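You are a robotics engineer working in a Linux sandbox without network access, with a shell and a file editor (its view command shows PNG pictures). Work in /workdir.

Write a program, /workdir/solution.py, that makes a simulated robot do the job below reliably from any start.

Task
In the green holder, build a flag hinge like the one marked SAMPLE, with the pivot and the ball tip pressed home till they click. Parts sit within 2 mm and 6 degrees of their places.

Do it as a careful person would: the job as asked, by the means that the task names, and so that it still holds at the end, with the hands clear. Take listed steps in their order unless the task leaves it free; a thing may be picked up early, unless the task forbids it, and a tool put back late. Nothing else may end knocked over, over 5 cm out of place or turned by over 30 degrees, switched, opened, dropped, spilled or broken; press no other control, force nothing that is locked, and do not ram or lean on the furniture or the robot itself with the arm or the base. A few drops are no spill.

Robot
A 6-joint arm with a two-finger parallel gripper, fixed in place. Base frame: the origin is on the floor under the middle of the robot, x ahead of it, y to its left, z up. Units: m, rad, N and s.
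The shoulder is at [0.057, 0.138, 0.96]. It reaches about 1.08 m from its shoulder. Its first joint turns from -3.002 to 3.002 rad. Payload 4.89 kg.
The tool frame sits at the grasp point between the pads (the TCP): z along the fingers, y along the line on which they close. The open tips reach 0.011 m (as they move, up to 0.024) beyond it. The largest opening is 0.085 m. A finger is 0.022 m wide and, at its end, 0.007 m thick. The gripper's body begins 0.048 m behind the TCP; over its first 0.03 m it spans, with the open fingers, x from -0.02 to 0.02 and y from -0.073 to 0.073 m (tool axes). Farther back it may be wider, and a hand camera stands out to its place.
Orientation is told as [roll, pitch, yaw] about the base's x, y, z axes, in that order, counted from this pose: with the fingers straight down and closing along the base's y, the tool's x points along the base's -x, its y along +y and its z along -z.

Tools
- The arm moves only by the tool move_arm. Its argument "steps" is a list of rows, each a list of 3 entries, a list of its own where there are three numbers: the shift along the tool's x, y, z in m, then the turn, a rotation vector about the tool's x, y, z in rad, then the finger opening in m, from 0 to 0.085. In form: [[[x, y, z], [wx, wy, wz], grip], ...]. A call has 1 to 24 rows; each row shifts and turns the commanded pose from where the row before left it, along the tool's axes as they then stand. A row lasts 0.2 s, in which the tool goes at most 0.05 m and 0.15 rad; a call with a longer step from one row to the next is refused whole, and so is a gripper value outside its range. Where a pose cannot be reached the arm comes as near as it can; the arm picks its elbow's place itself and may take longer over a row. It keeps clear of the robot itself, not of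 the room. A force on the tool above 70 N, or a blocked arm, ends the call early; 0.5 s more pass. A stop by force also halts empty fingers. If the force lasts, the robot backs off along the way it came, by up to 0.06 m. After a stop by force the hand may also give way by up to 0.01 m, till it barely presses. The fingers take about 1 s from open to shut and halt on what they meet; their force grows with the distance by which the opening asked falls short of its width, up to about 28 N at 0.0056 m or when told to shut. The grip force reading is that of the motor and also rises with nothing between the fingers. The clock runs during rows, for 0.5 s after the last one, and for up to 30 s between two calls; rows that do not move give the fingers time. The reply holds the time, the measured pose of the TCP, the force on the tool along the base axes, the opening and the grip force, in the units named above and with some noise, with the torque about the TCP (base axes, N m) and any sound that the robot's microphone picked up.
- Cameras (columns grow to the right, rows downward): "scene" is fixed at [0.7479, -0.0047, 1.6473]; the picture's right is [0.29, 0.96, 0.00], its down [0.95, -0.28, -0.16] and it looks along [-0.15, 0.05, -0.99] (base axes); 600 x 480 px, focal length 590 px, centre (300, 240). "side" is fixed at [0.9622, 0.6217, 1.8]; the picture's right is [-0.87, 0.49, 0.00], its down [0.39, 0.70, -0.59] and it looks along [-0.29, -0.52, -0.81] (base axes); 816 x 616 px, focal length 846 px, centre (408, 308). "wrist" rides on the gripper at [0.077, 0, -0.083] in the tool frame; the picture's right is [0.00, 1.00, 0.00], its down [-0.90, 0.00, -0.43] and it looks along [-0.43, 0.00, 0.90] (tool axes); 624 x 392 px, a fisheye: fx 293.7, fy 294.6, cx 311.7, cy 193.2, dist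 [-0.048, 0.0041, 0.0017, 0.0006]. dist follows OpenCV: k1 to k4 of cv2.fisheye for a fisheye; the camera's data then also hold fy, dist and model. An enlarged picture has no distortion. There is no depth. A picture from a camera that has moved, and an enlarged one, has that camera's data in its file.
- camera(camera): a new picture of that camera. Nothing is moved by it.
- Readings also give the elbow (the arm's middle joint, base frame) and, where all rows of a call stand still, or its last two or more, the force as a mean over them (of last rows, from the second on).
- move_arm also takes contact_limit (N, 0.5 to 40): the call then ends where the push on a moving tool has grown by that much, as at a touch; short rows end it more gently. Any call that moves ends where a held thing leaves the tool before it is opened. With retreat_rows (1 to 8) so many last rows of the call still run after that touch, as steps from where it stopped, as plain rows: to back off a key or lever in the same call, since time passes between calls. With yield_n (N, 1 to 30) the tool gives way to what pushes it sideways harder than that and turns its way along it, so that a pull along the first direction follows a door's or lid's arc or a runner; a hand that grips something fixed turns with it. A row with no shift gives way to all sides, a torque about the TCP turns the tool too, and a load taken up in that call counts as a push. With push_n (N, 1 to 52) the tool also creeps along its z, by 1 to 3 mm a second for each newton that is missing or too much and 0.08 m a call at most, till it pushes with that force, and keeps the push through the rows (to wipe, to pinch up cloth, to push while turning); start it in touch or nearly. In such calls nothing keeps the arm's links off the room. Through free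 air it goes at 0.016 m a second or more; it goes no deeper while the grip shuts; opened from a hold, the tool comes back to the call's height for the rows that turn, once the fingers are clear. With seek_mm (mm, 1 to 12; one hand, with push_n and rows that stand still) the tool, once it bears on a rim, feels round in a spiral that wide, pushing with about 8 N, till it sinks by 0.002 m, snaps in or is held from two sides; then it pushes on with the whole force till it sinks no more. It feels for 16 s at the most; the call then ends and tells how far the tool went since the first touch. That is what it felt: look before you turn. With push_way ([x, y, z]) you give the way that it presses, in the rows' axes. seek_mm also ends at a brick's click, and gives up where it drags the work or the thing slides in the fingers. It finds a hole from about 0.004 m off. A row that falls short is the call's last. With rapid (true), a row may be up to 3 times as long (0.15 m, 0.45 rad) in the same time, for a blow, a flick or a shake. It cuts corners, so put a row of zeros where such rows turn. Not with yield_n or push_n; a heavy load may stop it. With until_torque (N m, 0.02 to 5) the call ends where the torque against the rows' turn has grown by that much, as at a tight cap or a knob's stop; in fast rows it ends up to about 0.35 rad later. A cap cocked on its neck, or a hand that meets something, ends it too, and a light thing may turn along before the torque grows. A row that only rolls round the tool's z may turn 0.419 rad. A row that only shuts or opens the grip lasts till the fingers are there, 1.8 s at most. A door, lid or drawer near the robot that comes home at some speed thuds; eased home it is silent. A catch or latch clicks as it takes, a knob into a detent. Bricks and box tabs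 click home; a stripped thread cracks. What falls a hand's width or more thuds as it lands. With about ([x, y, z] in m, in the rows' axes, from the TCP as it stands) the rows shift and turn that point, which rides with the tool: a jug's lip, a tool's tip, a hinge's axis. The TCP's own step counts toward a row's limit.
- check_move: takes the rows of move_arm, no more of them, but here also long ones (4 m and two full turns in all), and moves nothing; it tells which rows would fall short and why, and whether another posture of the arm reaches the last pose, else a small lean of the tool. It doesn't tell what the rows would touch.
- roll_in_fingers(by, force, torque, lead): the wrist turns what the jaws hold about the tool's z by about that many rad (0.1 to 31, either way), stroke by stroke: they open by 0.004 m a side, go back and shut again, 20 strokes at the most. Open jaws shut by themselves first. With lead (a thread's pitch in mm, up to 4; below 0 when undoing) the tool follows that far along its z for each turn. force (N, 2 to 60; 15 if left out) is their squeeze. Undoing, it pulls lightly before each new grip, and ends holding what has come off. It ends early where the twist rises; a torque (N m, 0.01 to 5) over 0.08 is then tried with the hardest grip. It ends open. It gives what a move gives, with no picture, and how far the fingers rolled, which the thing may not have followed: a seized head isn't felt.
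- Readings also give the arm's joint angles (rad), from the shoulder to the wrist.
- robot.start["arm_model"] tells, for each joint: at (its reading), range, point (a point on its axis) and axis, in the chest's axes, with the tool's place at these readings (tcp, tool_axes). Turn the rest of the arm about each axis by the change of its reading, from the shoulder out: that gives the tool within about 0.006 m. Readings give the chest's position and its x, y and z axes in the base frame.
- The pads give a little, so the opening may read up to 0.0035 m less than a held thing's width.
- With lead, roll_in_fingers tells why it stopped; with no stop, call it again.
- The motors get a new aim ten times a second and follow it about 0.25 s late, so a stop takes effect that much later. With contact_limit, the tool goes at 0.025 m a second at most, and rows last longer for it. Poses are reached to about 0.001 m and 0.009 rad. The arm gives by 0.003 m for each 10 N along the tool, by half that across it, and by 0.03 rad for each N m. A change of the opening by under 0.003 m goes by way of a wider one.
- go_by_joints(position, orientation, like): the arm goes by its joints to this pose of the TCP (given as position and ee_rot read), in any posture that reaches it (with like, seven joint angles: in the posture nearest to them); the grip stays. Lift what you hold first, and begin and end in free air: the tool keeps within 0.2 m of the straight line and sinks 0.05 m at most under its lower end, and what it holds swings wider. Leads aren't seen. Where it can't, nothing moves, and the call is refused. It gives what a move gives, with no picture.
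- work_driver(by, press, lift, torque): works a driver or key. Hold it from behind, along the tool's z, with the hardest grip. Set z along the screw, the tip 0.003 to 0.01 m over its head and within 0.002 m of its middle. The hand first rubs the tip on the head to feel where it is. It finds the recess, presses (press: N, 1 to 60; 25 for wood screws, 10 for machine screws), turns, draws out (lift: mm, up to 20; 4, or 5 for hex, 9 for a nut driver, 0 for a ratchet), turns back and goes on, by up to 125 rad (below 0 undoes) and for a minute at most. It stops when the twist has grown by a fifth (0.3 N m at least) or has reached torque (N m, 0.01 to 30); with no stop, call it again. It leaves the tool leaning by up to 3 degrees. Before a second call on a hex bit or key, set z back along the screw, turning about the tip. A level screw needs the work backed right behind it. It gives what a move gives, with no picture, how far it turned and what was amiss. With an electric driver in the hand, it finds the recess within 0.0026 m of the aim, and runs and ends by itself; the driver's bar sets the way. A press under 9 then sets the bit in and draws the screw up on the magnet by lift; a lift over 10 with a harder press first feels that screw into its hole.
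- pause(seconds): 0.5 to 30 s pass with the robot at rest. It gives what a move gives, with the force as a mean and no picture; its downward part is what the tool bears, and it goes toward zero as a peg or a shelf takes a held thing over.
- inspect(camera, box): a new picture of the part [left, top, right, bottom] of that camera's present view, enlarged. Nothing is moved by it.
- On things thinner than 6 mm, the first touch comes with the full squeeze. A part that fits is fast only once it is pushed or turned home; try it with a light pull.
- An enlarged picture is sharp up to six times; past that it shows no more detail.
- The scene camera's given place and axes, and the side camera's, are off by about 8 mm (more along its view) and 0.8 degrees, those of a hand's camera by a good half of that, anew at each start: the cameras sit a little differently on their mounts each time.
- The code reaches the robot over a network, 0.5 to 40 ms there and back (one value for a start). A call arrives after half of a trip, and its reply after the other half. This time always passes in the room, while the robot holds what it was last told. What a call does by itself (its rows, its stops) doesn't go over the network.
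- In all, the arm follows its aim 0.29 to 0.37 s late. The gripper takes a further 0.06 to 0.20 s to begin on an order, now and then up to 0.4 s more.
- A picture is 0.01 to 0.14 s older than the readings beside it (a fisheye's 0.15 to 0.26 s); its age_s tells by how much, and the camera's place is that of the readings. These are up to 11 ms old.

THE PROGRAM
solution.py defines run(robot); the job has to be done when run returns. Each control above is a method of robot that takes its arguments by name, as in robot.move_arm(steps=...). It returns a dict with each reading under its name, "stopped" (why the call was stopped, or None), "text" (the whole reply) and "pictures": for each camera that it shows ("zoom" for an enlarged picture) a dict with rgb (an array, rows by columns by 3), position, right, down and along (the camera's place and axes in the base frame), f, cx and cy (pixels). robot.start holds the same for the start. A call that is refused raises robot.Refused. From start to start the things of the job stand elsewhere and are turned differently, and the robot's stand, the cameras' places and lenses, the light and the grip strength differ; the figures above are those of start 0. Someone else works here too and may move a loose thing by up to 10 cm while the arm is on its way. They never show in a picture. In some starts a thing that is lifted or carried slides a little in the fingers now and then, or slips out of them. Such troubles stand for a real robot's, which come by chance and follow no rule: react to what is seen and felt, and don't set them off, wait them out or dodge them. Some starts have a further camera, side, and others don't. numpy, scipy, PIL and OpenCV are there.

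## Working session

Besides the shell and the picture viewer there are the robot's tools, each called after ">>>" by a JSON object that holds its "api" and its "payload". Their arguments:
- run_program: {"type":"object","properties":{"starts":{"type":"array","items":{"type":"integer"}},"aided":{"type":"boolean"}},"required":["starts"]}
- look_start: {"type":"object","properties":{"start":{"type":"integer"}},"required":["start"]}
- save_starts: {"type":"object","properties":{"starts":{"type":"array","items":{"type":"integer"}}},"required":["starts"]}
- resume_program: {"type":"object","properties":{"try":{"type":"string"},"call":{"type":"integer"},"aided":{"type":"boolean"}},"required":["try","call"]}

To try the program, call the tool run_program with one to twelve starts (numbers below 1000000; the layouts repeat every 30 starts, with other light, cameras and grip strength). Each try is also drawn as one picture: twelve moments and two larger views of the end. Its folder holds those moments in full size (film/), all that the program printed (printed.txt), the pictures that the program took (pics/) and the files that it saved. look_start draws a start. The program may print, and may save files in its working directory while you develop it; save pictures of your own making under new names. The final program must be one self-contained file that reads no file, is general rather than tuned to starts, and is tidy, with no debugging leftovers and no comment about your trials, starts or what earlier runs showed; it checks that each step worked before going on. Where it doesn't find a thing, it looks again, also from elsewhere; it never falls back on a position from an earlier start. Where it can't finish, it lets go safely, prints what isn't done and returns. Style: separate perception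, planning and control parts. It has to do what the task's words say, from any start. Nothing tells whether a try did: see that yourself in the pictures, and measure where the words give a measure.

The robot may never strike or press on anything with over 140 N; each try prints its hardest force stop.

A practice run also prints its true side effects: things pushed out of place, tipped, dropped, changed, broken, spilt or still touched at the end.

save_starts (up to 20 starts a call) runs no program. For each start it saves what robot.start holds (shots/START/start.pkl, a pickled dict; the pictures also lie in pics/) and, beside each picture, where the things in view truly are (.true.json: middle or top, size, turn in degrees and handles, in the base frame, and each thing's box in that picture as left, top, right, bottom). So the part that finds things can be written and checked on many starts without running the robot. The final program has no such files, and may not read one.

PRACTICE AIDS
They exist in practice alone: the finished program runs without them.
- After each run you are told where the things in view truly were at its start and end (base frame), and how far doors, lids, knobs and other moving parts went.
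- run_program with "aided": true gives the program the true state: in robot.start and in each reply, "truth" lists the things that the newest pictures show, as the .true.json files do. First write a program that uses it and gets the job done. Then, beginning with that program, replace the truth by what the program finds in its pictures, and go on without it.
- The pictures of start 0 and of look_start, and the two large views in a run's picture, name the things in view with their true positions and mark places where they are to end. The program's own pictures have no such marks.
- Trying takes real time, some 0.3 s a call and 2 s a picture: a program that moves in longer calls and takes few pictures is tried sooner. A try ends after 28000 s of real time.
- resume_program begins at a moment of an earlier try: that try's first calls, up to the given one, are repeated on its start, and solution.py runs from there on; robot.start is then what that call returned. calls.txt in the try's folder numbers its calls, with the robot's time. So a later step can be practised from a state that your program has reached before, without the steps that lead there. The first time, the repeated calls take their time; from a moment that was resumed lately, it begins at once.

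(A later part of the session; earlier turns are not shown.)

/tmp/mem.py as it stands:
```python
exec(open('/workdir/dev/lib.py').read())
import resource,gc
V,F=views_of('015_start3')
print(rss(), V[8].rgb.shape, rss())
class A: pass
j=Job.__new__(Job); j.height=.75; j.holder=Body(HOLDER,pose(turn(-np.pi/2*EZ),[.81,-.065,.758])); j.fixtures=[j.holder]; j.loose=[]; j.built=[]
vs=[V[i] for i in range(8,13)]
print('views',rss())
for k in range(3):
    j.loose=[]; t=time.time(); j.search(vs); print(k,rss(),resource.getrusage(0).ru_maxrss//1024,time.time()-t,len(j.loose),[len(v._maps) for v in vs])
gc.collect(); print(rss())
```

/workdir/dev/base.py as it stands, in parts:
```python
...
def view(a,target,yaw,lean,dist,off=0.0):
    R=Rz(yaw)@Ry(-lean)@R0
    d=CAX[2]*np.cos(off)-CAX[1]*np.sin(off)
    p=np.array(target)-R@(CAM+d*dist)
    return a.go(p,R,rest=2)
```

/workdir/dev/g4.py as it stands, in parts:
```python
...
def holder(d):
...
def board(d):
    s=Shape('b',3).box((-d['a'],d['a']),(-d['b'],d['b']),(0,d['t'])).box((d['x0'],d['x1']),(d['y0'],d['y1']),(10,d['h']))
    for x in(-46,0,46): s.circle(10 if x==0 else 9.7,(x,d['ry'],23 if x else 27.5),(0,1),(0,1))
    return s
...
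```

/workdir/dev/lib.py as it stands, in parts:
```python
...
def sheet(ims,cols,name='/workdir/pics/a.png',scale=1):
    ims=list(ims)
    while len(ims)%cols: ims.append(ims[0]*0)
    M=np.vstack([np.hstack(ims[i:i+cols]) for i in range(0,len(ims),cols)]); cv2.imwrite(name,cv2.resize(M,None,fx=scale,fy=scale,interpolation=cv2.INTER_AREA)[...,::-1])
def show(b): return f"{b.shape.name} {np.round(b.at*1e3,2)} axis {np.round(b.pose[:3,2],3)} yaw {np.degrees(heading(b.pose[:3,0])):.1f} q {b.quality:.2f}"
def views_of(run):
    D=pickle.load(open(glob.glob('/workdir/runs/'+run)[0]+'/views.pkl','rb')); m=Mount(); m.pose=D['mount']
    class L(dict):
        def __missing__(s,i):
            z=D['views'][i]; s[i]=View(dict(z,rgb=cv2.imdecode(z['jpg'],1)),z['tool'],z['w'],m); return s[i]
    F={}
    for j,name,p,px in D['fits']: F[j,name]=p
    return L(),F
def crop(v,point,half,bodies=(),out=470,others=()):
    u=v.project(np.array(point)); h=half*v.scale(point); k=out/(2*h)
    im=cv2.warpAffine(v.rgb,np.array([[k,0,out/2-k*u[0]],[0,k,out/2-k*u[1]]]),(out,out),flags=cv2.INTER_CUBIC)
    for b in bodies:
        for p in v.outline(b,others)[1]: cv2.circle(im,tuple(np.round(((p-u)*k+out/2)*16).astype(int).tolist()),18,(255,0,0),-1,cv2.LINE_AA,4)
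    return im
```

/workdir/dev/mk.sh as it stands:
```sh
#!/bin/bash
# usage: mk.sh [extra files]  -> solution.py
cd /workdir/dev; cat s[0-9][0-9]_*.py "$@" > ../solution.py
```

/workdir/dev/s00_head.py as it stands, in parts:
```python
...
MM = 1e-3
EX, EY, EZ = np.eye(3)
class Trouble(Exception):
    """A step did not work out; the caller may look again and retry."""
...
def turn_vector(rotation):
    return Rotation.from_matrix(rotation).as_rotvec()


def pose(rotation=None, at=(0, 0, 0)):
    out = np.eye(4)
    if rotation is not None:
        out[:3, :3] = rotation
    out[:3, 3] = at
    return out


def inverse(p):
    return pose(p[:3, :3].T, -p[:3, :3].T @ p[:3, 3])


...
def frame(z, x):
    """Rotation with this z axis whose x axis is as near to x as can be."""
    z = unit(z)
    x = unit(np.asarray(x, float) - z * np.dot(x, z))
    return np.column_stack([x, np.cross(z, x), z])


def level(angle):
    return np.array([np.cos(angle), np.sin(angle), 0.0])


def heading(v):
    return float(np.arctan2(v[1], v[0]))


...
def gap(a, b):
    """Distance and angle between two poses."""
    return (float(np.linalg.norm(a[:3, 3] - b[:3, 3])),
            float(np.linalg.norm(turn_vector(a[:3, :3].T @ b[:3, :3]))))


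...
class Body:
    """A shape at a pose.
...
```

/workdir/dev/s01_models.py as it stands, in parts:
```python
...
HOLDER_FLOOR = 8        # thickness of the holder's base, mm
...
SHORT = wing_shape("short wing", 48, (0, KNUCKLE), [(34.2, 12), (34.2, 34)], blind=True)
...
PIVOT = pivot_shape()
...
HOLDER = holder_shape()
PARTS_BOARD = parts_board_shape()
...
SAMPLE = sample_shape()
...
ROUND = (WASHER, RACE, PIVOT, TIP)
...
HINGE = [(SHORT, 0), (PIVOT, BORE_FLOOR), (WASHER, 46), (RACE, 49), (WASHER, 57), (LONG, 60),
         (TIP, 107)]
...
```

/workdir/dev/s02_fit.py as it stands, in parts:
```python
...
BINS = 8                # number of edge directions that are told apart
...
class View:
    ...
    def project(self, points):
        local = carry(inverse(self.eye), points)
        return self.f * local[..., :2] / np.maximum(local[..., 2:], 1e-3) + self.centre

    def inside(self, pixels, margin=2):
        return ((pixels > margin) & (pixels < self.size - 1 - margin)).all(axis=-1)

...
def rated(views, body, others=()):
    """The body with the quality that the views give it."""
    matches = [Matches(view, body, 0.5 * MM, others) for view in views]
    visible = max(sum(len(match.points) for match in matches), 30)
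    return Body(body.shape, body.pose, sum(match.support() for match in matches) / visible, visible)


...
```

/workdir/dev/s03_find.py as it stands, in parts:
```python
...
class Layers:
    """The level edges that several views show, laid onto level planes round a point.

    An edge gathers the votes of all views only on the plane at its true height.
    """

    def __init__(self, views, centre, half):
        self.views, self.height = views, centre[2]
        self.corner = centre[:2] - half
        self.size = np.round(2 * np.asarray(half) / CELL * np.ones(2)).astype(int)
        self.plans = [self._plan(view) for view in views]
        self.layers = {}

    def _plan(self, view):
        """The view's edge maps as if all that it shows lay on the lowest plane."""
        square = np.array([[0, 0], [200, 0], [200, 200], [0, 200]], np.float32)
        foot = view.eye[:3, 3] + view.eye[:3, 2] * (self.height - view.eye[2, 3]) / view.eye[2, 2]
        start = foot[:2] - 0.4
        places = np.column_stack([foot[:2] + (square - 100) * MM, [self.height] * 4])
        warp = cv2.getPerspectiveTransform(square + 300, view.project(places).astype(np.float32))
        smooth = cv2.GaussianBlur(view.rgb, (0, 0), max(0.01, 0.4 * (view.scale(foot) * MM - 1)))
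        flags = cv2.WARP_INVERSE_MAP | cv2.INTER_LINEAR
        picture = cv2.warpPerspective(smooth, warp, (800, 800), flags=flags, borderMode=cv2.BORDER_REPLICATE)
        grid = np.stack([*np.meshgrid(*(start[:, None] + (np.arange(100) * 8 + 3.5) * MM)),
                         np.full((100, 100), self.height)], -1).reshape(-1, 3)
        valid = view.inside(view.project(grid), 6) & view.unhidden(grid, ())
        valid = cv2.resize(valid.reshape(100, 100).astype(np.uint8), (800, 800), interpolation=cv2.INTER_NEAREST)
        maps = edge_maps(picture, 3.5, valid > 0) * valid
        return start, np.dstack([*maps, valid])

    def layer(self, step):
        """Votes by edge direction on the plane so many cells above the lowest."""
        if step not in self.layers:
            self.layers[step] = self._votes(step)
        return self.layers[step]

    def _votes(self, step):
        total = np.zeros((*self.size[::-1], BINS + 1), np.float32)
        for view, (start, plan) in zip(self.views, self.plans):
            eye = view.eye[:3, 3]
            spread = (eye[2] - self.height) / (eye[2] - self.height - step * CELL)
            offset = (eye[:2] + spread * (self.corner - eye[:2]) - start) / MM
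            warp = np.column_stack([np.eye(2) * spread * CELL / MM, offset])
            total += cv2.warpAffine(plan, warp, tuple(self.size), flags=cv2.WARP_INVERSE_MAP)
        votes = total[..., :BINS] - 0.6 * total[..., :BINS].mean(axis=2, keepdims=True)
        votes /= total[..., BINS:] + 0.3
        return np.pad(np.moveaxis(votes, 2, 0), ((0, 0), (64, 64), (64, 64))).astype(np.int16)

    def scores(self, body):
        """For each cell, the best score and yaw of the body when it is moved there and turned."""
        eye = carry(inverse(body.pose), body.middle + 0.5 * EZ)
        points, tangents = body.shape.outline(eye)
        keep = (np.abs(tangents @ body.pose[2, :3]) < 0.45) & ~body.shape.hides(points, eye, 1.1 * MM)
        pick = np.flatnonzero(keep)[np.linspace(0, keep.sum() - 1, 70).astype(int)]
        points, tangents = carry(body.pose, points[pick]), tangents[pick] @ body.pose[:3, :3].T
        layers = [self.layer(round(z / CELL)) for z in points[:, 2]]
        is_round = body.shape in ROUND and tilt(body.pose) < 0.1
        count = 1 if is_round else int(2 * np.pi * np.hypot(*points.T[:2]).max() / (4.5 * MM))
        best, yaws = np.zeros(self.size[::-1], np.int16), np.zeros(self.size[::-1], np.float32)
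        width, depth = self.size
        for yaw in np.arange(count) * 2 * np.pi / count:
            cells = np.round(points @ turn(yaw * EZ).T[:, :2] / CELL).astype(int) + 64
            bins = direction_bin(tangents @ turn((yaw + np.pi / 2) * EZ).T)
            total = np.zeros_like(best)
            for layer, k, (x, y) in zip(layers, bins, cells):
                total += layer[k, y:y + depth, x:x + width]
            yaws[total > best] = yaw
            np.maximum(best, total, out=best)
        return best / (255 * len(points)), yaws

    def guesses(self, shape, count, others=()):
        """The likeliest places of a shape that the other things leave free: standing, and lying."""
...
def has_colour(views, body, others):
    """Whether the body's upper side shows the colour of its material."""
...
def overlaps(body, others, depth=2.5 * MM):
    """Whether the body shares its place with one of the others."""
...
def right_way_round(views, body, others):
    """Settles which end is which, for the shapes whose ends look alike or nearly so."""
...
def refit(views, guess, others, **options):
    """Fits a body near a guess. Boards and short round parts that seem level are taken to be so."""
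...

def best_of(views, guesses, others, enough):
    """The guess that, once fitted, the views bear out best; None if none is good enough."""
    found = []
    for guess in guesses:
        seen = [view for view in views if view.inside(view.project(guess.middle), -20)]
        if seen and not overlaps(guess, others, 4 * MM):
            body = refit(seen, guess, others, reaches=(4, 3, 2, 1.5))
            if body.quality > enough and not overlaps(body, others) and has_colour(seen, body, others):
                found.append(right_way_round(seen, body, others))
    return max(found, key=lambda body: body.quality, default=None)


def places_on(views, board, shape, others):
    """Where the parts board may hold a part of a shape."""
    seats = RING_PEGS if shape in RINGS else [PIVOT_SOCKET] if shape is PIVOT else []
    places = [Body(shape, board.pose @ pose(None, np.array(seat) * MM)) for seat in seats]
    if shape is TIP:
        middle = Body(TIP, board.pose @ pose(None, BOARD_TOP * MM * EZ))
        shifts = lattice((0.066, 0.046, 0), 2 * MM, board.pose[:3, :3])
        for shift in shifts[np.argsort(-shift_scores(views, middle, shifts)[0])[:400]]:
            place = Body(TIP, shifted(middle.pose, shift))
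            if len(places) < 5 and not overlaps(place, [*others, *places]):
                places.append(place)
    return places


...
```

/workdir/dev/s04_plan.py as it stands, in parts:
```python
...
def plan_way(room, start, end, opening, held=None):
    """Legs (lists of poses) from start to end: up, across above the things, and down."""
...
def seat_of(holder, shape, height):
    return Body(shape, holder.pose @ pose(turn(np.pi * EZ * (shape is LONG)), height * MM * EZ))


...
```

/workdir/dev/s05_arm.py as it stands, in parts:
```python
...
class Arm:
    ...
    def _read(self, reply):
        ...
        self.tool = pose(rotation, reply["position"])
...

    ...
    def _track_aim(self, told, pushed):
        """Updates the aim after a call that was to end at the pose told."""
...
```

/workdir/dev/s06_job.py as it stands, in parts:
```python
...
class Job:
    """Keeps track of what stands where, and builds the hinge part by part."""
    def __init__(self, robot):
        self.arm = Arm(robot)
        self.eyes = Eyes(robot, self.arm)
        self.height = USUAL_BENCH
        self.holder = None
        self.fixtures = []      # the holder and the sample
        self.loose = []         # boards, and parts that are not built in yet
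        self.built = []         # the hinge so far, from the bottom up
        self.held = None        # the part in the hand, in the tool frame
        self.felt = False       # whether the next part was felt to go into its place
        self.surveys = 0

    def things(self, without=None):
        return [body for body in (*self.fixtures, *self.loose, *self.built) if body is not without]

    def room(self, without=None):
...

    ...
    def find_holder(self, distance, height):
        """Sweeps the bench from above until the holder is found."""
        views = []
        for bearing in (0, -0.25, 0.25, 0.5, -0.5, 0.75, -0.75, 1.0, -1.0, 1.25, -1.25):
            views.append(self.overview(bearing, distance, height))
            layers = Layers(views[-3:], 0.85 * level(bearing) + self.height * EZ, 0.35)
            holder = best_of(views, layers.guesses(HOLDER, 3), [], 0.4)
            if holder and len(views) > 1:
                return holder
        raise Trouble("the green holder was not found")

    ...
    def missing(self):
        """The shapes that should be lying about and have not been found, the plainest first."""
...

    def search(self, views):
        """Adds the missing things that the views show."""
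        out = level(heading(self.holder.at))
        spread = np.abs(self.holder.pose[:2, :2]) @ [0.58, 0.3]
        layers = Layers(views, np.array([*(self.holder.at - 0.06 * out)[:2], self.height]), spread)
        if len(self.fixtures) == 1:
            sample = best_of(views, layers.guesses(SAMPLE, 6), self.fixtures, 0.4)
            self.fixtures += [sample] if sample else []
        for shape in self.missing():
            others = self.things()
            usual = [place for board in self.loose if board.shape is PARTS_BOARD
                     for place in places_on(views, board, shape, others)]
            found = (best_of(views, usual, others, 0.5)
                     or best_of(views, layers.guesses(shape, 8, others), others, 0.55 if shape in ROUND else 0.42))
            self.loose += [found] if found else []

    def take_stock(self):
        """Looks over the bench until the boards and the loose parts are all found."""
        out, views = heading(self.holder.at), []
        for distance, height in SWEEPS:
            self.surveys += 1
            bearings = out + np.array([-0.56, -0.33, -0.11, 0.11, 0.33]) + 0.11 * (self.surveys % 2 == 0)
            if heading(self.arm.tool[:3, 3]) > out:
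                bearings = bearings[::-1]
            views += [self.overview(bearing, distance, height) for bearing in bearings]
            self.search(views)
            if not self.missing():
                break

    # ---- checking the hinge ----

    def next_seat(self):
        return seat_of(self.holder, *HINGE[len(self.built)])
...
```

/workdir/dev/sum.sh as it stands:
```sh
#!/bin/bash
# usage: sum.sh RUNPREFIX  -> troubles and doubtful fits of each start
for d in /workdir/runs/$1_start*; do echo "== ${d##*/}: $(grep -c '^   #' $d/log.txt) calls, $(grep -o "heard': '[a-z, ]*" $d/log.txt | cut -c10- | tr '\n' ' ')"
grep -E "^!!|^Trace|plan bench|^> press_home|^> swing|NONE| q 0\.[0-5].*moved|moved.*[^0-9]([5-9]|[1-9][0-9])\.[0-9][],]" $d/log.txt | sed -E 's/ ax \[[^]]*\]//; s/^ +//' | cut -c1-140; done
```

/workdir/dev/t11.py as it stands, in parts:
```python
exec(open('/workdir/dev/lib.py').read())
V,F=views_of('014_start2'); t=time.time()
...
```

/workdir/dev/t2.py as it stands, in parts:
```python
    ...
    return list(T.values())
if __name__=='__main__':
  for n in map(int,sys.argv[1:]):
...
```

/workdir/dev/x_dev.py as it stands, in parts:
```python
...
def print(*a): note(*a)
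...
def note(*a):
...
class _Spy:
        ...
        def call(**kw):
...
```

```bash
cd /workdir/dev; python - <<'E'
s=open('s03_find.py').read()
s=s.replace("return np.pad(np.moveaxis(votes, 2, 0), ((0, 0), (64, 64), (64, 64))).astype(np.int16)","return np.pad(np.moveaxis(votes / 2, 2, 0).astype(np.int8), ((0, 0), (64, 64), (64, 64)))")
s=s.replace("return best / (255 * len(points)), yaws","return best / np.float32(127 * len(points)), yaws")
open('s03_find.py','w').write(s)
E
python /tmp/mem.py
cat > x_drop.py <<'E'

# dev stress test: let parts fall on the way
_rng = np.random.default_rng(int(_time.time() * 1000) % 2**32)
_DROP = {k: _rng.random() < p for k, p in enumerate(DROP_CHANCE)}
_go = Job.go
def _go2(s, tool):
    k = len(s.built)
    if s.held and _DROP.get(k) and gap(s.arm.aim, tool)[0] > 0.08:
        _DROP[k] = False
        rows = [p for leg in plan_way(s.room(), s.arm.aim, tool, s.arm.opening, s.held) for p in leg + leg[-1:]]
        cut = min(int(_rng.integers(2, max(3, len(rows) - 3))), 21)
        poses = [s.arm.aim, *rows[:cut + 3]]
        steps = [inverse(a) @ b for a, b in itertools.pairwise(poses)]
        r = [[q[:3, 3].tolist(), turn_vector(q[:3, :3]).tolist(), 0.0 if i < cut else s.arm.opening + 0.005] for i, q in enumerate(steps)]
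        s.arm._read(s.arm.call("move_arm", steps=r)); s.arm._track_aim(poses[-1], True); s.arm.order = 0; s.held = None
        note("DROP", k, "row", cut, "of", len(rows), np.round(poses[cut][:3, 3], 3))
        raise Trouble("dropped for a test")
    return _go(s, tool)
Job.go = _go2
_tb = Job.take_bearings
def _tb2(s, attempt):
    tail = [l for l in _LOG if l.startswith("Mishap")][-2:]
    if len(tail) == 2 and tail[0] == tail[1] and "test" not in tail[0] and "fingers" not in tail[0] and "held" not in tail[0]:
        raise Trouble(tail[0][8:-1])
    return _tb(s, attempt)
Job.take_bearings = _tb2
E
echo "DROP_CHANCE = (0, 1, 1, 1, 0, 0, 0)" > x_p.py; sed -i 's/"^!!|/"^DROP|^!!|/' sum.sh; ./mk.sh x_dev.py x_p.py x_drop.py; cd ..; python -c "import solution"
```

```text
130 (624, 624, 3) 152
views 180
0 309 335 16.589208126068115 9 [0, 0, 1, 1, 1]
1 309 335 14.596005201339722 9 [0, 0, 1, 1, 1]
2 309 335 13.801331281661987 9 [0, 0, 1, 1, 1]
309
```

>>> {"api": "run_program", "payload": {"starts": [6,7,8,9]}}

```text
start 6: the program ran to its end; ended at 454 s after 185 calls; force stops 0; side effects: none; picture: runs/017_start6/film.png
truly, at the start (base frame, m): short hinge wing middle [0.845, -0.3, 0.773], turned 21.0 degrees; brass washer middle [0.841, 0.245, 0.771], turned -91.0 degrees; black ball race middle [0.84, 0.199, 0.774], turned -91.0 degrees; brass washer middle [0.838, 0.153, 0.771], turned -91.0 degrees; long hinge wing middle [0.638, -0.02, 0.772], turned -132.0 degrees; stepped pivot middle [0.889, 0.233, 0.812], turned -91.0 degrees; ball tip middle [0.899, 0.162, 0.775], turned -118.0 degrees; parts board middle [0.77, -0.155, 0.768], turned -90.0 degrees
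truly, at the end (base frame, m): short hinge wing middle [0.81, 0.016, 0.781], turned -90.0 degrees; brass washer middle [0.841, 0.245, 0.771], turned -91.0 degrees; black ball race middle [0.84, 0.199, 0.774], turned -91.0 degrees; brass washer middle [0.838, 0.153, 0.771], turned -91.0 degrees; long hinge wing middle [0.638, -0.02, 0.772], turned -132.0 degrees; stepped pivot middle [0.84, 0.121, 0.764], turned -18.0 degrees; ball tip middle [0.899, 0.162, 0.775], turned -118.0 degrees; parts board middle [0.862, 0.198, 0.772], turned -91.0 degrees
truly, parts that move: press ram slides from 0 (shut) to 86 (open) mm: -0 at the start, -0 to -0 on the way, -0 at the end; hinge's free leaf turns from 178 (shut) to 0 (open) degrees: -0 at the start, -0 to -0 on the way, -0 at the end; hinge's free leaf turns from 178 (shut) to 0 (open) degrees: -0 at the start, -0 to -0 on the way, -0 at the end; hinge's free leaf turns from 178 (shut) to 0 (open) degrees: -0 at the start, -0 to -0 on the way, -0 at the end
Not done: fitting the pivot, washer, ball race, washer, long wing, ball tip

start 7: the program ran to its end; ended at 325 s after 145 calls; force stops 0; side effects: none; picture: runs/017_start7/film.png
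truly, at the start (base frame, m): short hinge wing middle [0.676, -0.106, 0.773], turned -141.0 degrees; brass washer middle [0.843, 0.287, 0.771], turned -79.0 degrees; black ball race middle [0.851, 0.241, 0.774], turned -79.0 degrees; brass washer middle [0.86, 0.196, 0.771], turned -79.0 degrees; long hinge wing middle [0.777, 0.073, 0.772], turned 51.0 degrees; stepped pivot middle [0.893, 0.285, 0.812], turned -79.0 degrees; ball tip middle [0.898, 0.205, 0.775], turned 2.0 degrees
truly, at the end (base frame, m): short hinge wing middle [0.86, 0.066, 0.781], turned -90.0 degrees; brass washer middle [0.843, 0.287, 0.771], turned -79.0 degrees; black ball race middle [0.839, 0.235, 0.77], turned -70.0 degrees; brass washer middle [0.853, 0.195, 0.769], turned -77.0 degrees; long hinge wing middle [0.777, 0.073, 0.772], turned 51.0 degrees; stepped pivot middle [0.128, -0.093, 0.051], turned -32.0 degrees; ball tip middle [0.901, 0.203, 0.775], turned 4.0 degrees; parts board middle [0.82, -0.105, 0.768], turned -90.0 degrees; press ram middle [1.14, -0.29, 1.031], slid to -0.0 (shut 0.0, open 0.086); finished hinge middle [0.982, -0.533, 0.754], turned -6.0 degrees
truly, parts that move: press ram slides from 0 (shut) to 86 (open) mm: -0 at the start, -0 to -0 on the way, -0 at the end
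Not done: fitting the pivot, washer, ball race, washer, long wing, ball tip

start 8: the program ran to its end; ended at 248 s after 107 calls; force stops 0; side effects: none; picture: runs/017_start8/film.png
truly, at the start (base frame, m): short hinge wing middle [0.899, -0.146, 0.773], turned -71.0 degrees; brass washer middle [0.751, 0.204, 0.771], turned -116.0 degrees; black ball race middle [0.731, 0.163, 0.774], turned -116.0 degrees; brass washer middle [0.711, 0.121, 0.771], turned -116.0 degrees; long hinge wing middle [0.766, -0.07, 0.772], turned 121.0 degrees; stepped pivot middle [0.79, 0.173, 0.812], turned -116.0 degrees; ball tip middle [0.752, 0.109, 0.775], turned -82.0 degrees; parts board middle [0.82, -0.205, 0.768], turned -90.0 degrees
truly, at the end (base frame, m): short hinge wing middle [0.86, -0.034, 0.781], turned -90.0 degrees; brass washer middle [0.751, 0.204, 0.771], turned -116.0 degrees; black ball race middle [0.731, 0.163, 0.774], turned -116.0 degrees; brass washer middle [0.711, 0.121, 0.771], turned -116.0 degrees; long hinge wing middle [0.766, -0.07, 0.772], turned 121.0 degrees; stepped pivot middle [1.132, 0.214, 0.755], turned 38.0 degrees; ball tip middle [0.752, 0.109, 0.775], turned -82.0 degrees; parts board middle [0.751, 0.153, 0.772], turned -116.0 degrees
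Not done: fitting the pivot, washer, ball race, washer, long wing, ball tip

start 9: the program ran to its end; ended at 231 s after 96 calls; force stops 0; side effects: none; picture: runs/017_start9/film.png
truly, at the start (base frame, m): short hinge wing middle [0.642, -0.267, 0.783], turned -145.0 degrees; brass washer middle [0.694, 0.137, 0.771], turned -70.0 degrees; black ball race middle [0.71, 0.094, 0.774], turned -70.0 degrees; brass washer middle [0.725, 0.051, 0.771], turned -70.0 degrees; long hinge wing middle [0.817, -0.178, 0.772], turned 171.0 degrees; stepped pivot middle [0.744, 0.144, 0.812], turned -70.0 degrees; ball tip middle [0.782, 0.056, 0.775], turned -81.0 degrees; parts board middle [0.73, 0.101, 0.772], turned -70.0 degrees; parts board middle [0.686, -0.212, 0.768], turned -94.0 degrees
truly, at the end (base frame, m): short hinge wing middle [0.81, -0.035, 0.781], turned -90.0 degrees; brass washer middle [0.694, 0.137, 0.771], turned -70.0 degrees; black ball race middle [0.71, 0.094, 0.774], turned -70.0 degrees; brass washer middle [0.725, 0.051, 0.771], turned -70.0 degrees; long hinge wing middle [0.817, -0.178, 0.772], turned 171.0 degrees; stepped pivot middle [0.845, 0.08, 0.755], turned -20.0 degrees; ball tip middle [0.782, 0.054, 0.775], turned -80.0 degrees; parts board middle [0.686, -0.212, 0.768], turned -94.0 degrees
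truly, parts that move: press ram slides from 0 (shut) to 86 (open) mm: -0 at the start, -0 to -0 on the way, -0 at the end
Not done: fitting the pivot, washer, ball race, washer, long wing, ball tip
```

```bash
cd /workdir; dev/sum.sh 017; python - <<'E'
import cv2,numpy as np
ims=[cv2.imread(f'/workdir/runs/017_start{s}/film.png')[600:1000,70:570] for s in (6,7,8,9)]
cv2.imwrite('/workdir/pics/a.png',cv2.resize(np.vstack([np.hstack(ims[:2]),np.hstack(ims[2:])]),None,fx=1.3,fy=1.3))
E
```

```text
== 017_start6: 185 calls, thud 
!! the arm was stopped on its way: stopped in row 8: the held thing left the tool; the commanded pose is now the measured one
find_over [16, 17] NONE short wing [812.7, 35.9, 764.0] yaw -90.5 q 0.25 moved [2.8, 1.0, 5.9] 24deg
plan bench cost 2.29 snug True tool z [0.01, -0.51, -0.86] y [0.83, -0.47, 0.3] 3.9s
plan bench cost 2.67 snug True tool z [0.01, -0.51, -0.86] y [0.83, -0.47, 0.3] 2.0s
!! the arm was stopped on its way: stopped in row 7: the held thing left the tool; the commanded pose is now the measured one
find_over [26, 27] NONE short wing [812.9, 37.6, 762.7] yaw -91.6 q 0.25 moved [3.0, 2.7, 4.5] 22deg
plan bench cost 2.29 snug True tool z [0.15, -0.44, -0.88] y [0.85, -0.4, 0.34] 2.2s
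plan bench cost 2.67 snug True tool z [0.06, -0.51, -0.86] y [0.87, -0.4, 0.3] 2.1s
DROP 1 row 4 of 13 [0.876 0.199 0.97 ]
!! dropped for a test
find_over [46, 47] NONE pivot [810.2, 40.7, 768.9] yaw -89.8 q 0.30 moved [0.4, 5.8, -1.2] 17deg
!! there is no way to take hold of the pivot
find_over [53, 54] NONE pivot [808.3, 42.0, 772.8] yaw -89.9 q 0.24 moved [-1.6, 7.1, 2.7] 16deg
!! there is no way to take hold of the pivot
== 017_start7: 145 calls, thud 
DROP 1 row 3 of 13 [0.894 0.285 0.97 ]
!! dropped for a test
find_over [22, 23] NONE pivot [860.4, 84.2, 773.6] yaw -89.1 q 0.22 moved [0.3, -0.3, 3.9] 20deg
!! there is no way to take hold of the pivot
find_over [39, 40] NONE pivot [859.0, 74.1, 776.9] yaw -90.8 q 0.23 moved [-1.2, -10.4, 7.2] 20deg
!! there is no way to take hold of the pivot
== 017_start8: 107 calls, 
DROP 1 row 5 of 13 [0.814 0.11  0.969]
!! dropped for a test
find_over [23, 24] NONE pivot [859.5, -15.6, 776.1] yaw -88.8 q 0.23 moved [-0.7, -0.4, 6.5] 21deg
!! there is no way to take hold of the pivot
find_over [30, 31] NONE pivot [856.5, -20.6, 771.1] yaw -90.0 q 0.24 moved [-3.7, -5.3, 1.5] 15deg
!! there is no way to take hold of the pivot
== 017_start9: 96 calls, 
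DROP 1 row 4 of 12 [0.757 0.111 0.971]
!! dropped for a test
find_over [22, 23] NONE pivot [803.4, -8.8, 770.3] yaw -89.9 q 0.25 moved [-6.5, 6.2, -0.3] 15deg
!! there is no way to take hold of the pivot
find_over [29, 30] NONE pivot [809.0, -16.1, 777.3] yaw -88.9 q 0.25 moved [-1.0, -1.0, 6.7] 21deg
!! there is no way to take hold of the pivot
```

View /workdir/pics/a.png

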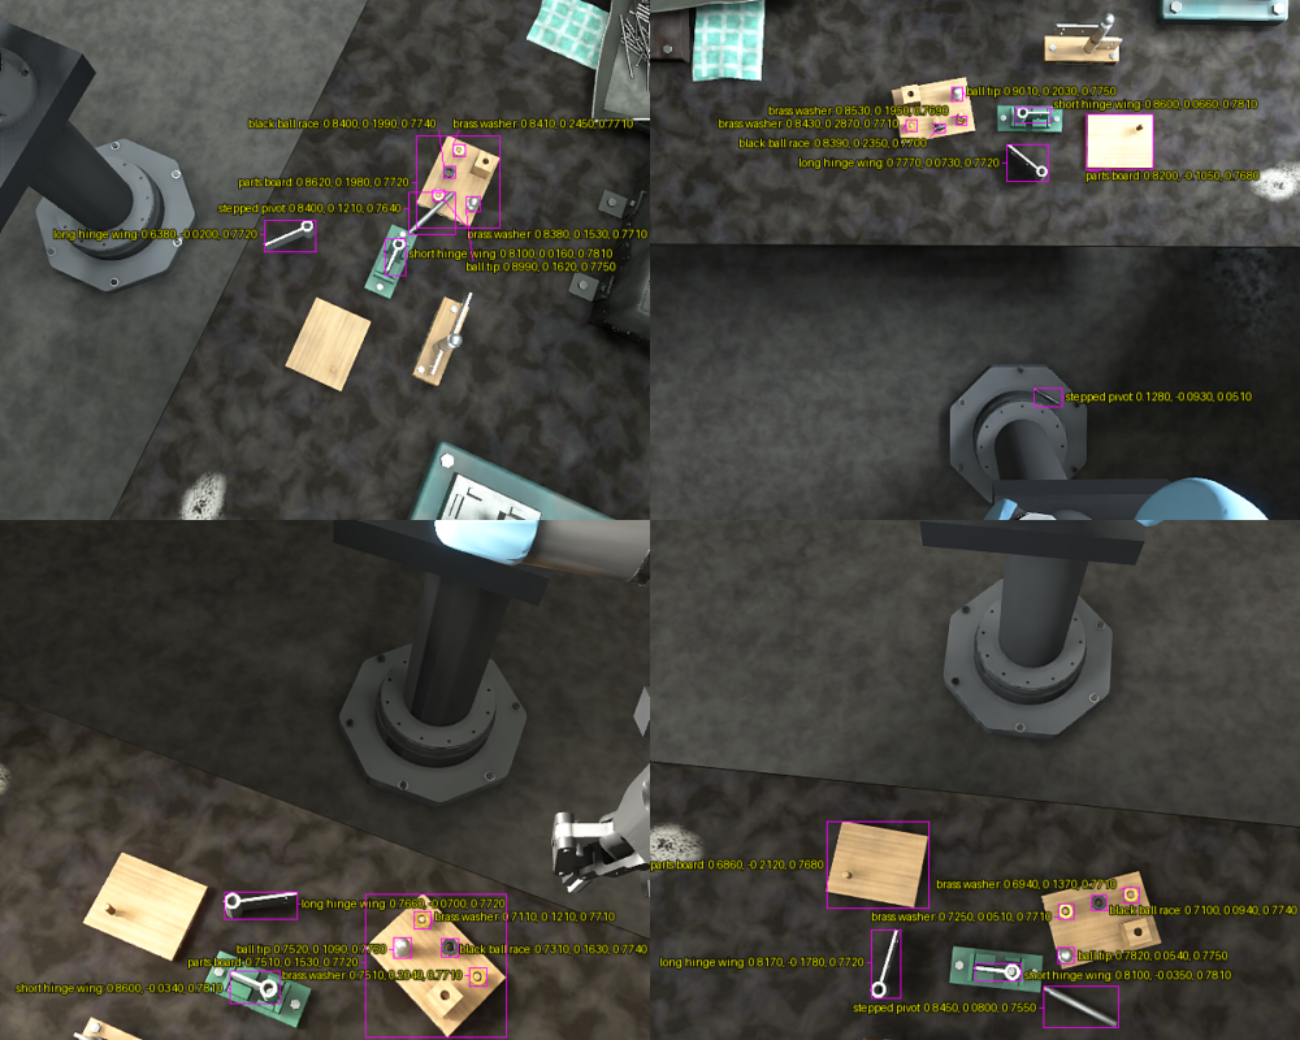

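```bash
cd /workdir; for s in 6 7 8 9; do echo == $s; sed -n '/^DROP/,$p' runs/017_start$s/log.txt | grep -E "^       pivot|^> approach|^> search" | cut -c1-130; done; sed -n '/^DROP/,$p' runs/017_start7/log.txt | grep -E "^       [a-z]" | head -28 | tail -20| cut -c1-130
```

```text
== 6
> search
       pivot [912.1, -136.8, 766.2] ax [0.019, 0.999, -0.05] yaw 178.9 q 0.79
> approach pivot [912.1, -136.8, 766.2] ax [0.019, 0.999, -0.05] yaw 178.9 q 0.79
> search
       pivot [961.2, -2.9, 760.5] ax [0.022, -0.999, -0.04] yaw 1.3 q 0.77
> approach pivot [961.2, -2.9, 760.5] ax [0.022, -0.999, -0.04] yaw 1.3 q 0.77
== 7
> search
       pivot [766.8, -38.3, 760.0] ax [1.0, 0.001, 0.005] yaw 90.1 q 0.57
> search
       pivot [766.8, -38.3, 760.0] ax [1.0, 0.001, 0.005] yaw 90.1 q 0.57
> search
       pivot [766.8, -38.3, 760.0] ax [1.0, 0.001, 0.005] yaw 90.1 q 0.57
> approach pivot [766.8, -38.3, 760.0] ax [1.0, 0.001, 0.005] yaw 90.1 q 0.57
> search
       pivot [1094.0, 55.9, 753.4] ax [-0.011, -1.0, 0.01] yaw -0.6 q 0.95
> search
       pivot [1094.0, 55.9, 753.4] ax [-0.011, -1.0, 0.01] yaw -0.6 q 0.95
> search
       pivot [1094.0, 55.9, 753.4] ax [-0.011, -1.0, 0.01] yaw -0.6 q 0.95
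> approach pivot [1094.0, 55.9, 753.4] ax [-0.011, -1.0, 0.01] yaw -0.6 q 0.95
== 8
> search
       pivot [923.3, 469.9, 755.4] ax [0.997, -0.073, 0.031] yaw 86.0 q 0.64
> approach pivot [923.3, 469.9, 755.4] ax [0.997, -0.073, 0.031] yaw 86.0 q 0.64
> search
       pivot [1011.0, -57.4, 763.4] ax [0.061, -0.995, -0.081] yaw 3.5 q 0.91
> approach pivot [1011.0, -57.4, 763.4] ax [0.061, -0.995, -0.081] yaw 3.5 q 0.91
== 9
> search
       pivot [953.9, -57.7, 772.0] ax [0.022, -0.999, -0.034] yaw 1.3 q 0.98
> approach pivot [953.9, -57.7, 772.0] ax [0.022, -0.999, -0.034] yaw 1.3 q 0.98
> search
       pivot [957.7, -154.9, 766.2] ax [-0.008, 1.0, 0.013] yaw 0.5 q 0.71
> approach pivot [957.7, -154.9, 766.2] ax [-0.008, 1.0, 0.013] yaw 0.5 q 0.71
       ball tip [901.1, 202.4, 761.9] ax [0.001, 0.0, 1.0] yaw -79.1 q 0.68
       short wing [860.2, 84.5, 757.7] ax [-0.002, 0.002, 1.0] yaw -89.9 q 0.00
       holder [860.2, 84.5, 757.7] ax [-0.002, 0.002, 1.0] yaw -89.9 q 0.64
       sample [981.7, -39.4, 747.8] ax [0.02, -0.007, 1.0] yaw -89.1 q 0.63
       parts board [873.1, 245.2, 750.8] ax [-0.002, -0.0, 1.0] yaw -79.1 q 0.89
       peg board [844.6, -140.5, 749.6] ax [-0.002, -0.005, 1.0] yaw -89.8 q 0.85
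       long wing [755.6, 45.6, 751.4] ax [0.032, 0.046, 0.998] yaw 51.2 q 0.74
       pivot [766.8, -38.3, 760.0] ax [1.0, 0.001, 0.005] yaw 90.1 q 0.57
       ball race [842.7, 236.3, 770.9] ax [-0.945, -0.327, 0.004] yaw -70.9 q 0.66
       washer [843.0, 286.5, 771.3] ax [-0.001, 0.001, 1.0] yaw -84.6 q 0.77
       ball tip [901.1, 202.4, 761.9] ax [0.001, 0.0, 1.0] yaw -79.1 q 0.68
       short wing [860.2, 84.5, 757.7] ax [-0.002, 0.002, 1.0] yaw -89.9 q 0.00
       holder [860.2, 84.5, 757.7] ax [-0.002, 0.002, 1.0] yaw -89.9 q 0.64
       sample [981.7, -39.4, 747.8] ax [0.02, -0.007, 1.0] yaw -89.1 q 0.63
       parts board [873.1, 245.2, 750.8] ax [-0.002, -0.0, 1.0] yaw -79.1 q 0.89
       peg board [844.6, -140.5, 749.6] ax [-0.002, -0.005, 1.0] yaw -89.8 q 0.85
       long wing [755.6, 45.6, 751.4] ax [0.032, 0.046, 0.998] yaw 51.2 q 0.74
       pivot [766.8, -38.3, 760.0] ax [1.0, 0.001, 0.005] yaw 90.1 q 0.57
       ball race [842.7, 236.3, 770.9] ax [-0.945, -0.327, 0.004] yaw -70.9 q 0.66
       washer [843.0, 286.5, 771.3] ax [-0.001, 0.001, 1.0] yaw -84.6 q 0.77
```

```bash
cd /workdir/dev; python - <<'E'
s=open('s03_find.py').read()
s=s.replace('''    An edge gathers the votes of all views only on the plane at its true height.
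    """

    def __init__(self, views, centre, half):
        self.views, self.height = views, centre[2]
''','''    An edge gathers the votes of all views only on the plane at its true height. The edges that
    earlier views show too are left out.
    """

    def __init__(self, views, centre, half, earlier=()):
        self.height = centre[2]
''')
s=s.replace('''        self.plans = [self._plan(view) for view in views]
''','''        self.plans = [self._plan(view) for view in views]
        self.earlier = [self._plan(view) for view in earlier]
''')
s=s.replace("return start, np.dstack([*maps, valid])","return view.eye[:3, 3], start, np.dstack([*maps, valid])")
s=s.replace('''            self.layers[step] = self._votes(step)
''','''            votes = self._votes(self.plans, step)
            if self.earlier:
                votes -= 0.8 * np.clip(self._votes(self.earlier, step), 0, np.maximum(votes, 0))
            votes = np.moveaxis(votes / 2, 2, 0).astype(np.int8)
            self.layers[step] = np.pad(votes, ((0, 0), (64, 64), (64, 64)))
''')
s=s.replace("def _votes(self, step):","def _votes(self, plans, step):")
s=s.replace('''        for view, (start, plan) in zip(self.views, self.plans):
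            eye = view.eye[:3, 3]
''','''        for eye, start, plan in plans:
''')
s=s.replace('''        votes /= total[..., BINS:] + 0.3
        return np.pad(np.moveaxis(votes / 2, 2, 0).astype(np.int8), ((0, 0), (64, 64), (64, 64)))
''','''        return votes / (total[..., BINS:] + 0.3)
''')
i=s.index("def best_of"); j=s.index("def places_on")
s=s[:i]+'''def borne_out(views, guesses, others, enough, earlier=()):
    """The guesses that the views, unlike any earlier ones, bear out well enough once fitted."""
    found = []
    for guess in guesses:
        seen = [view for view in views if view.inside(view.project(guess.middle), -20)]
        if seen and not overlaps(guess, others, 4 * MM):
            body = refit(seen, guess, others, reaches=(4, 3, 2, 1.5))
            if (body.quality > max(enough, rated(earlier, body, others).quality + 0.22)
                    and not overlaps(body, others) and has_colour(seen, body, others)):
                found.append(right_way_round(seen, body, others))
    return found


def surest(bodies):
    return max(bodies, key=lambda body: body.quality, default=None)


'''+s[j:]
open('s03_find.py','w').write(s)

s=open('s06_job.py').read()
s=s.replace("holder = best_of(views, layers.guesses(HOLDER, 3), [], 0.4)","holder = surest(borne_out(views, layers.guesses(HOLDER, 3), [], 0.4))")
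i=s.index("    def search(self"); j=s.index("    def take_stock")
s=s[:i]+'''    def search(self, views):
        """Adds the missing things that the views show: at their usual or first places, or at new ones."""
        centre = self.holder.at - 0.06 * level(heading(self.holder.at)) - HOLDER_FLOOR * MM * EZ
        layers = Layers(views, centre, np.abs(self.holder.pose[:2, :2]) @ [0.58, 0.3], self.first_views)
        if len(self.fixtures) == 1 and not self.first_views:
            sample = surest(borne_out(views, layers.guesses(SAMPLE, 6), self.fixtures, 0.4))
            self.fixtures += [sample] if sample else []
        for shape in self.missing():
            others, enough = self.things(), 0.55 if shape in ROUND else 0.42
            usual = [place for board in self.loose if board.shape is PARTS_BOARD
                     for place in places_on(views, board, shape, others)]
            first = [body for body in self.first_found if body.shape is shape]
            found = surest(borne_out(views, usual, others, 0.5)
                           or borne_out(views, first, others, enough)
                           + borne_out(views, layers.guesses(shape, 8, others), others, enough, self.first_views))
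            self.loose += [found] if found else []

'''+s[j:]
s=s.replace('''            if not self.missing():
                break
''','''            if not self.missing():
                if not self.first_views:
                    self.first_views = views[:5]
                    self.first_found = [Body(body.shape, body.pose) for body in self.loose]
                return
''')
s=s.replace('''        self.surveys = 0
''','''        self.surveys = 0
        self.first_views = []   # the bench when it was first looked over,
        self.first_found = []   # and the loose things on it then
''')
open('s06_job.py','w').write(s)
E
cat > off.py <<'E'
# usage: off.py RUN  -> repeats the searches of a run on its saved views
exec(open('/workdir/dev/lib.py').read())
def parse(l):
    m=re.match(r' +(.*?) \[(.*?)\] ax \[(.*?)\] yaw (\S+)',l); return m[1],np.array(eval(m[2]))*MM,np.array(eval(m[3])),np.radians(float(m[4]))
def replay(run,only=None,verbose=True):
    V,F=views_of(run); L=open(glob.glob('/workdir/runs/'+run)[0]+'/log.txt').read().split('\n')
    j=Job.__new__(Job); j.first_views=[]; j.first_found=[]; j.holder=None; vs=[]; k=0; out=[]
    for i,l in enumerate(L):
        if l.startswith('> take_stock'): vs=[]; j.loose=[]
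        m=re.search(r'#\d+ view (\d+)',l)
        if m: vs.append(int(m[1]))
        if l.startswith('> search'):
            rows=list(itertools.takewhile(lambda x:x.startswith('       '),L[i+1:]))
            if j.holder is None:
                n,at,ax,yaw=parse(rows[0]); j.holder=Body(HOLDER,pose(frame(ax,level(yaw)),at)); j.fixtures=[j.holder]; j.height=at[2]-.008
            j.built=[seat_of(j.holder,*h) for h in HINGE[:sum(r.endswith('q 0.00') for r in rows)]]
            if only is None or k in only or k==0:
                t=time.time(); j.search([V[x] for x in vs]); out.append((list(vs),list(j.loose)))
                if verbose and k:
                    print(run,k,vs,f'{time.time()-t:.0f}s missing',[s.name for s in j.missing()])
                    for b in j.loose:
                        if not any(b.shape is f.shape and np.linalg.norm(b.middle-f.middle)<.004 for f in j.first_found): print('    ',show(b),np.round(b.middle,3))
                if not j.first_views and not j.missing(): j.first_views=[V[x] for x in vs[:5]]; j.first_found=list(j.loose)
            k+=1
    return j,V,out
if __name__=='__main__':
    for r in sys.argv[1:]: replay(r)
E
(python off.py 017_start6 017_start8 > /tmp/o1 2>&1 &  python off.py 017_start9 017_start7 > /tmp/o2 2>&1; wait); cat /tmp/o1 /tmp/o2
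```

```text
017_start6 1 [18, 19, 20, 21, 22] 29s missing []
     short wing [ 782.44 -289.    760.23] axis [ 0.496  0.868 -0.004] yaw -29.8 q 0.81 [ 0.81  -0.278  0.757]
017_start6 2 [28, 29, 30, 31, 32] 34s missing []
     short wing [ 787.5  -292.55  759.67] axis [0.428 0.904 0.006] yaw -25.3 q 0.84 [ 0.814 -0.28   0.756]
017_start6 3 [48, 49, 50, 51, 52] 28s missing []
     pivot [1019.12 -469.75  753.7 ] axis [ 0.002  1.    -0.004] yaw -0.1 q 0.87 [ 1.019 -0.417  0.753]
017_start6 4 [55, 56, 57, 58, 59] 28s missing ['pivot']
017_start8 1 [25, 26, 27, 28, 29] 28s missing ['pivot']
017_start8 2 [32, 33, 34, 35, 36] 24s missing ['pivot']
017_start9 1 [24, 25, 26, 27, 28] 30s missing ['pivot']
017_start9 2 [31, 32, 33, 34, 35] 31s missing ['pivot']
017_start7 1 [24, 25, 26, 27, 28] 35s missing ['pivot', 'washer']
     ball race [1020.45  -32.38  759.62] axis [-0.298 -0.954  0.005] yaw -17.4 q 0.62 [ 1.019 -0.036  0.76 ]
     ball tip [901.13 202.41 761.89] axis [0.001 0.    1.   ] yaw -79.1 q 0.68 [0.901 0.202 0.777]
017_start7 2 [24, 25, 26, 27, 28, 29, 30, 31, 32, 33] 20s missing ['pivot']
     ball race [1020.45  -32.38  759.62] axis [-0.298 -0.954  0.005] yaw -17.4 q 0.62 [ 1.019 -0.036  0.76 ]
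     ball tip [901.13 202.41 761.89] axis [0.001 0.    1.   ] yaw -79.1 q 0.68 [0.901 0.202 0.777]
     washer [851.7  195.41 769.43] axis [-0.002 -0.002  1.   ] yaw 0.0 q 0.58 [0.852 0.195 0.771]
017_start7 3 [24, 25, 26, 27, 28, 29, 30, 31, 32, 33, 34, 35, 36, 37, 38] 19s missing []
     ball race [1020.45  -32.38  759.62] axis [-0.298 -0.954  0.005] yaw -17.4 q 0.62 [ 1.019 -0.036  0.76 ]
     ball tip [901.13 202.41 761.89] axis [0.001 0.    1.   ] yaw -79.1 q 0.68 [0.901 0.202 0.777]
     washer [851.7  195.41 769.43] axis [-0.002 -0.002  1.   ] yaw 0.0 q 0.58 [0.852 0.195 0.771]
     pivot [983.03 565.95 754.83] axis [ 0.999 -0.048 -0.007] yaw -92.7 q 0.63 [1.035 0.563 0.754]
017_start7 4 [41, 42, 43, 44, 45] 37s missing ['washer']
     pivot [1093.96   55.85  753.46] axis [-0.011 -1.     0.01 ] yaw -0.6 q 0.93 [1.093 0.003 0.754]
     ball race [842.79 236.45 770.28] axis [-0.945 -0.327  0.004] yaw 109.1 q 0.66 [0.839 0.235 0.77 ]
     ball tip [901.59 202.67 760.85] axis [ 0.001 -0.     1.   ] yaw -79.2 q 0.72 [0.902 0.203 0.776]
017_start7 5 [41, 42, 43, 44, 45, 46, 47, 48, 49, 50] 10s missing ['washer']
     pivot [1093.96   55.85  753.46] axis [-0.011 -1.     0.01 ] yaw -0.6 q 0.93 [1.093 0.003 0.754]
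     ball race [842.79 236.45 770.28] axis [-0.945 -0.327  0.004] yaw 109.1 q 0.66 [0.839 0.235 0.77 ]
     ball tip [901.59 202.67 760.85] axis [ 0.001 -0.     1.   ] yaw -79.2 q 0.72 [0.902 0.203 0.776]
017_start7 6 [41, 42, 43, 44, 45, 46, 47, 48, 49, 50, 51, 52, 53, 54, 55] 13s missing ['washer']
     pivot [1093.96   55.85  753.46] axis [-0.011 -1.     0.01 ] yaw -0.6 q 0.93 [1.093 0.003 0.754]
     ball race [842.79 236.45 770.28] axis [-0.945 -0.327  0.004] yaw 109.1 q 0.66 [0.839 0.235 0.77 ]
     ball tip [901.59 202.67 760.85] axis [ 0.001 -0.     1.   ] yaw -79.2 q 0.72 [0.902 0.203 0.776]
```

```bash
cd /workdir/dev; cat > /tmp/a.py <<'E'
__name__='x'; exec(open('/workdir/dev/off.py').read())
ims=[]
for run,mid,vs in (('017_start9',(.845,.08,.755),range(24,29)),('017_start6',(.84,.121,.764),range(48,53))):
    j,V,out=replay(run,only=[]); views=[V[i] for i in vs]; mid=np.array(mid)
    seen=[v for v in views if v.inside(v.project(mid),20)]
    ims+=[crop(v,mid,.075,out=460) for v in (seen*2)[:3]]
    others=[b for b in j.things() if b.shape not in (PIVOT,SHORT)]
    Ly=Layers(views,np.array([.8,0.1,j.height]),np.array([.25,.3]),j.first_views)
    for g in Ly.guesses(PIVOT,8,others)[8:]:
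        s=[v for v in views if v.inside(v.project(g.middle),-20)]
        b=refit(s,g,others,reaches=(4,3,2,1.5)); print(np.round(g.middle,3),round(float(g.quality),2),np.round(b.middle,3),np.round(b.pose[:3,2],2),round(b.quality,2),round(rated(j.first_views,b,others).quality,2),overlaps(b,others))
sheet(ims,3)
E
python /tmp/a.py
```

```text
[0.838 0.08  0.756] 0.52 [0.837 0.077 0.756] [-0.35 -0.94  0.02] 0.55 0.02 False
[0.818 0.03  0.766] 0.26 [0.817 0.028 0.766] [ 0.31  0.95 -0.01] 0.27 0.02 False
[ 0.99  -0.16   0.756] 0.21 [ 0.991 -0.158  0.756] [ 0.93 -0.38 -0.02] 0.52 0.09 False
[ 0.992 -0.172  0.756] 0.2 [ 0.991 -0.173  0.755] [ 0.89 -0.45 -0.01] 0.0 0.06 False
[ 0.83  -0.044  0.756] 0.18 [ 0.829 -0.042  0.758] [-0.02  1.    0.07] 0.73 0.73 True
[ 0.786 -0.028  0.766] 0.17 [ 0.79  -0.026  0.762] [-0.03 -0.99  0.12] 0.59 0.5 False
[ 0.832 -0.024  0.756] 0.17 [ 0.829 -0.026  0.759] [-0.01 -1.    0.05] 0.7 0.69 True
[ 1.    -0.154  0.766] 0.17 [ 1.    -0.156  0.766] [ 0.86 -0.51  0.01] 0.28 0.03 False
[0.846 0.12  0.755] 0.42 [0.845 0.12  0.759] [-0.46 -0.89 -0.03] 0.33 0.03 False
[0.818 0.062 0.765] 0.24 [0.818 0.061 0.767] [ 0.34  0.94 -0.06] 0.29 0.08 False
[ 0.998 -0.112  0.755] 0.19 [ 0.997 -0.114  0.756] [ 0.88 -0.47 -0.01] 0.08 0.07 False
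[ 0.988 -0.108  0.755] 0.19 [ 0.988 -0.108  0.755] [ 0.89 -0.47  0.  ] 0.12 0.1 False
[ 1.03  -0.024  0.755] 0.19 [ 1.028 -0.025  0.753] [-0.04 -1.    0.05] 0.31 0.07 False
[ 1.03  -0.006  0.755] 0.19 [ 1.027 -0.006  0.755] [ 0. -1. -0.] 0.21 0.07 False
[ 0.83  -0.01   0.755] 0.18 [ 0.829 -0.01   0.758] [-0.01  1.    0.02] 0.59 0.54 True
[ 0.998 -0.104  0.755] 0.18 [ 0.999 -0.106  0.756] [-0.98  0.21 -0.02] 0.31 0.03 False
```

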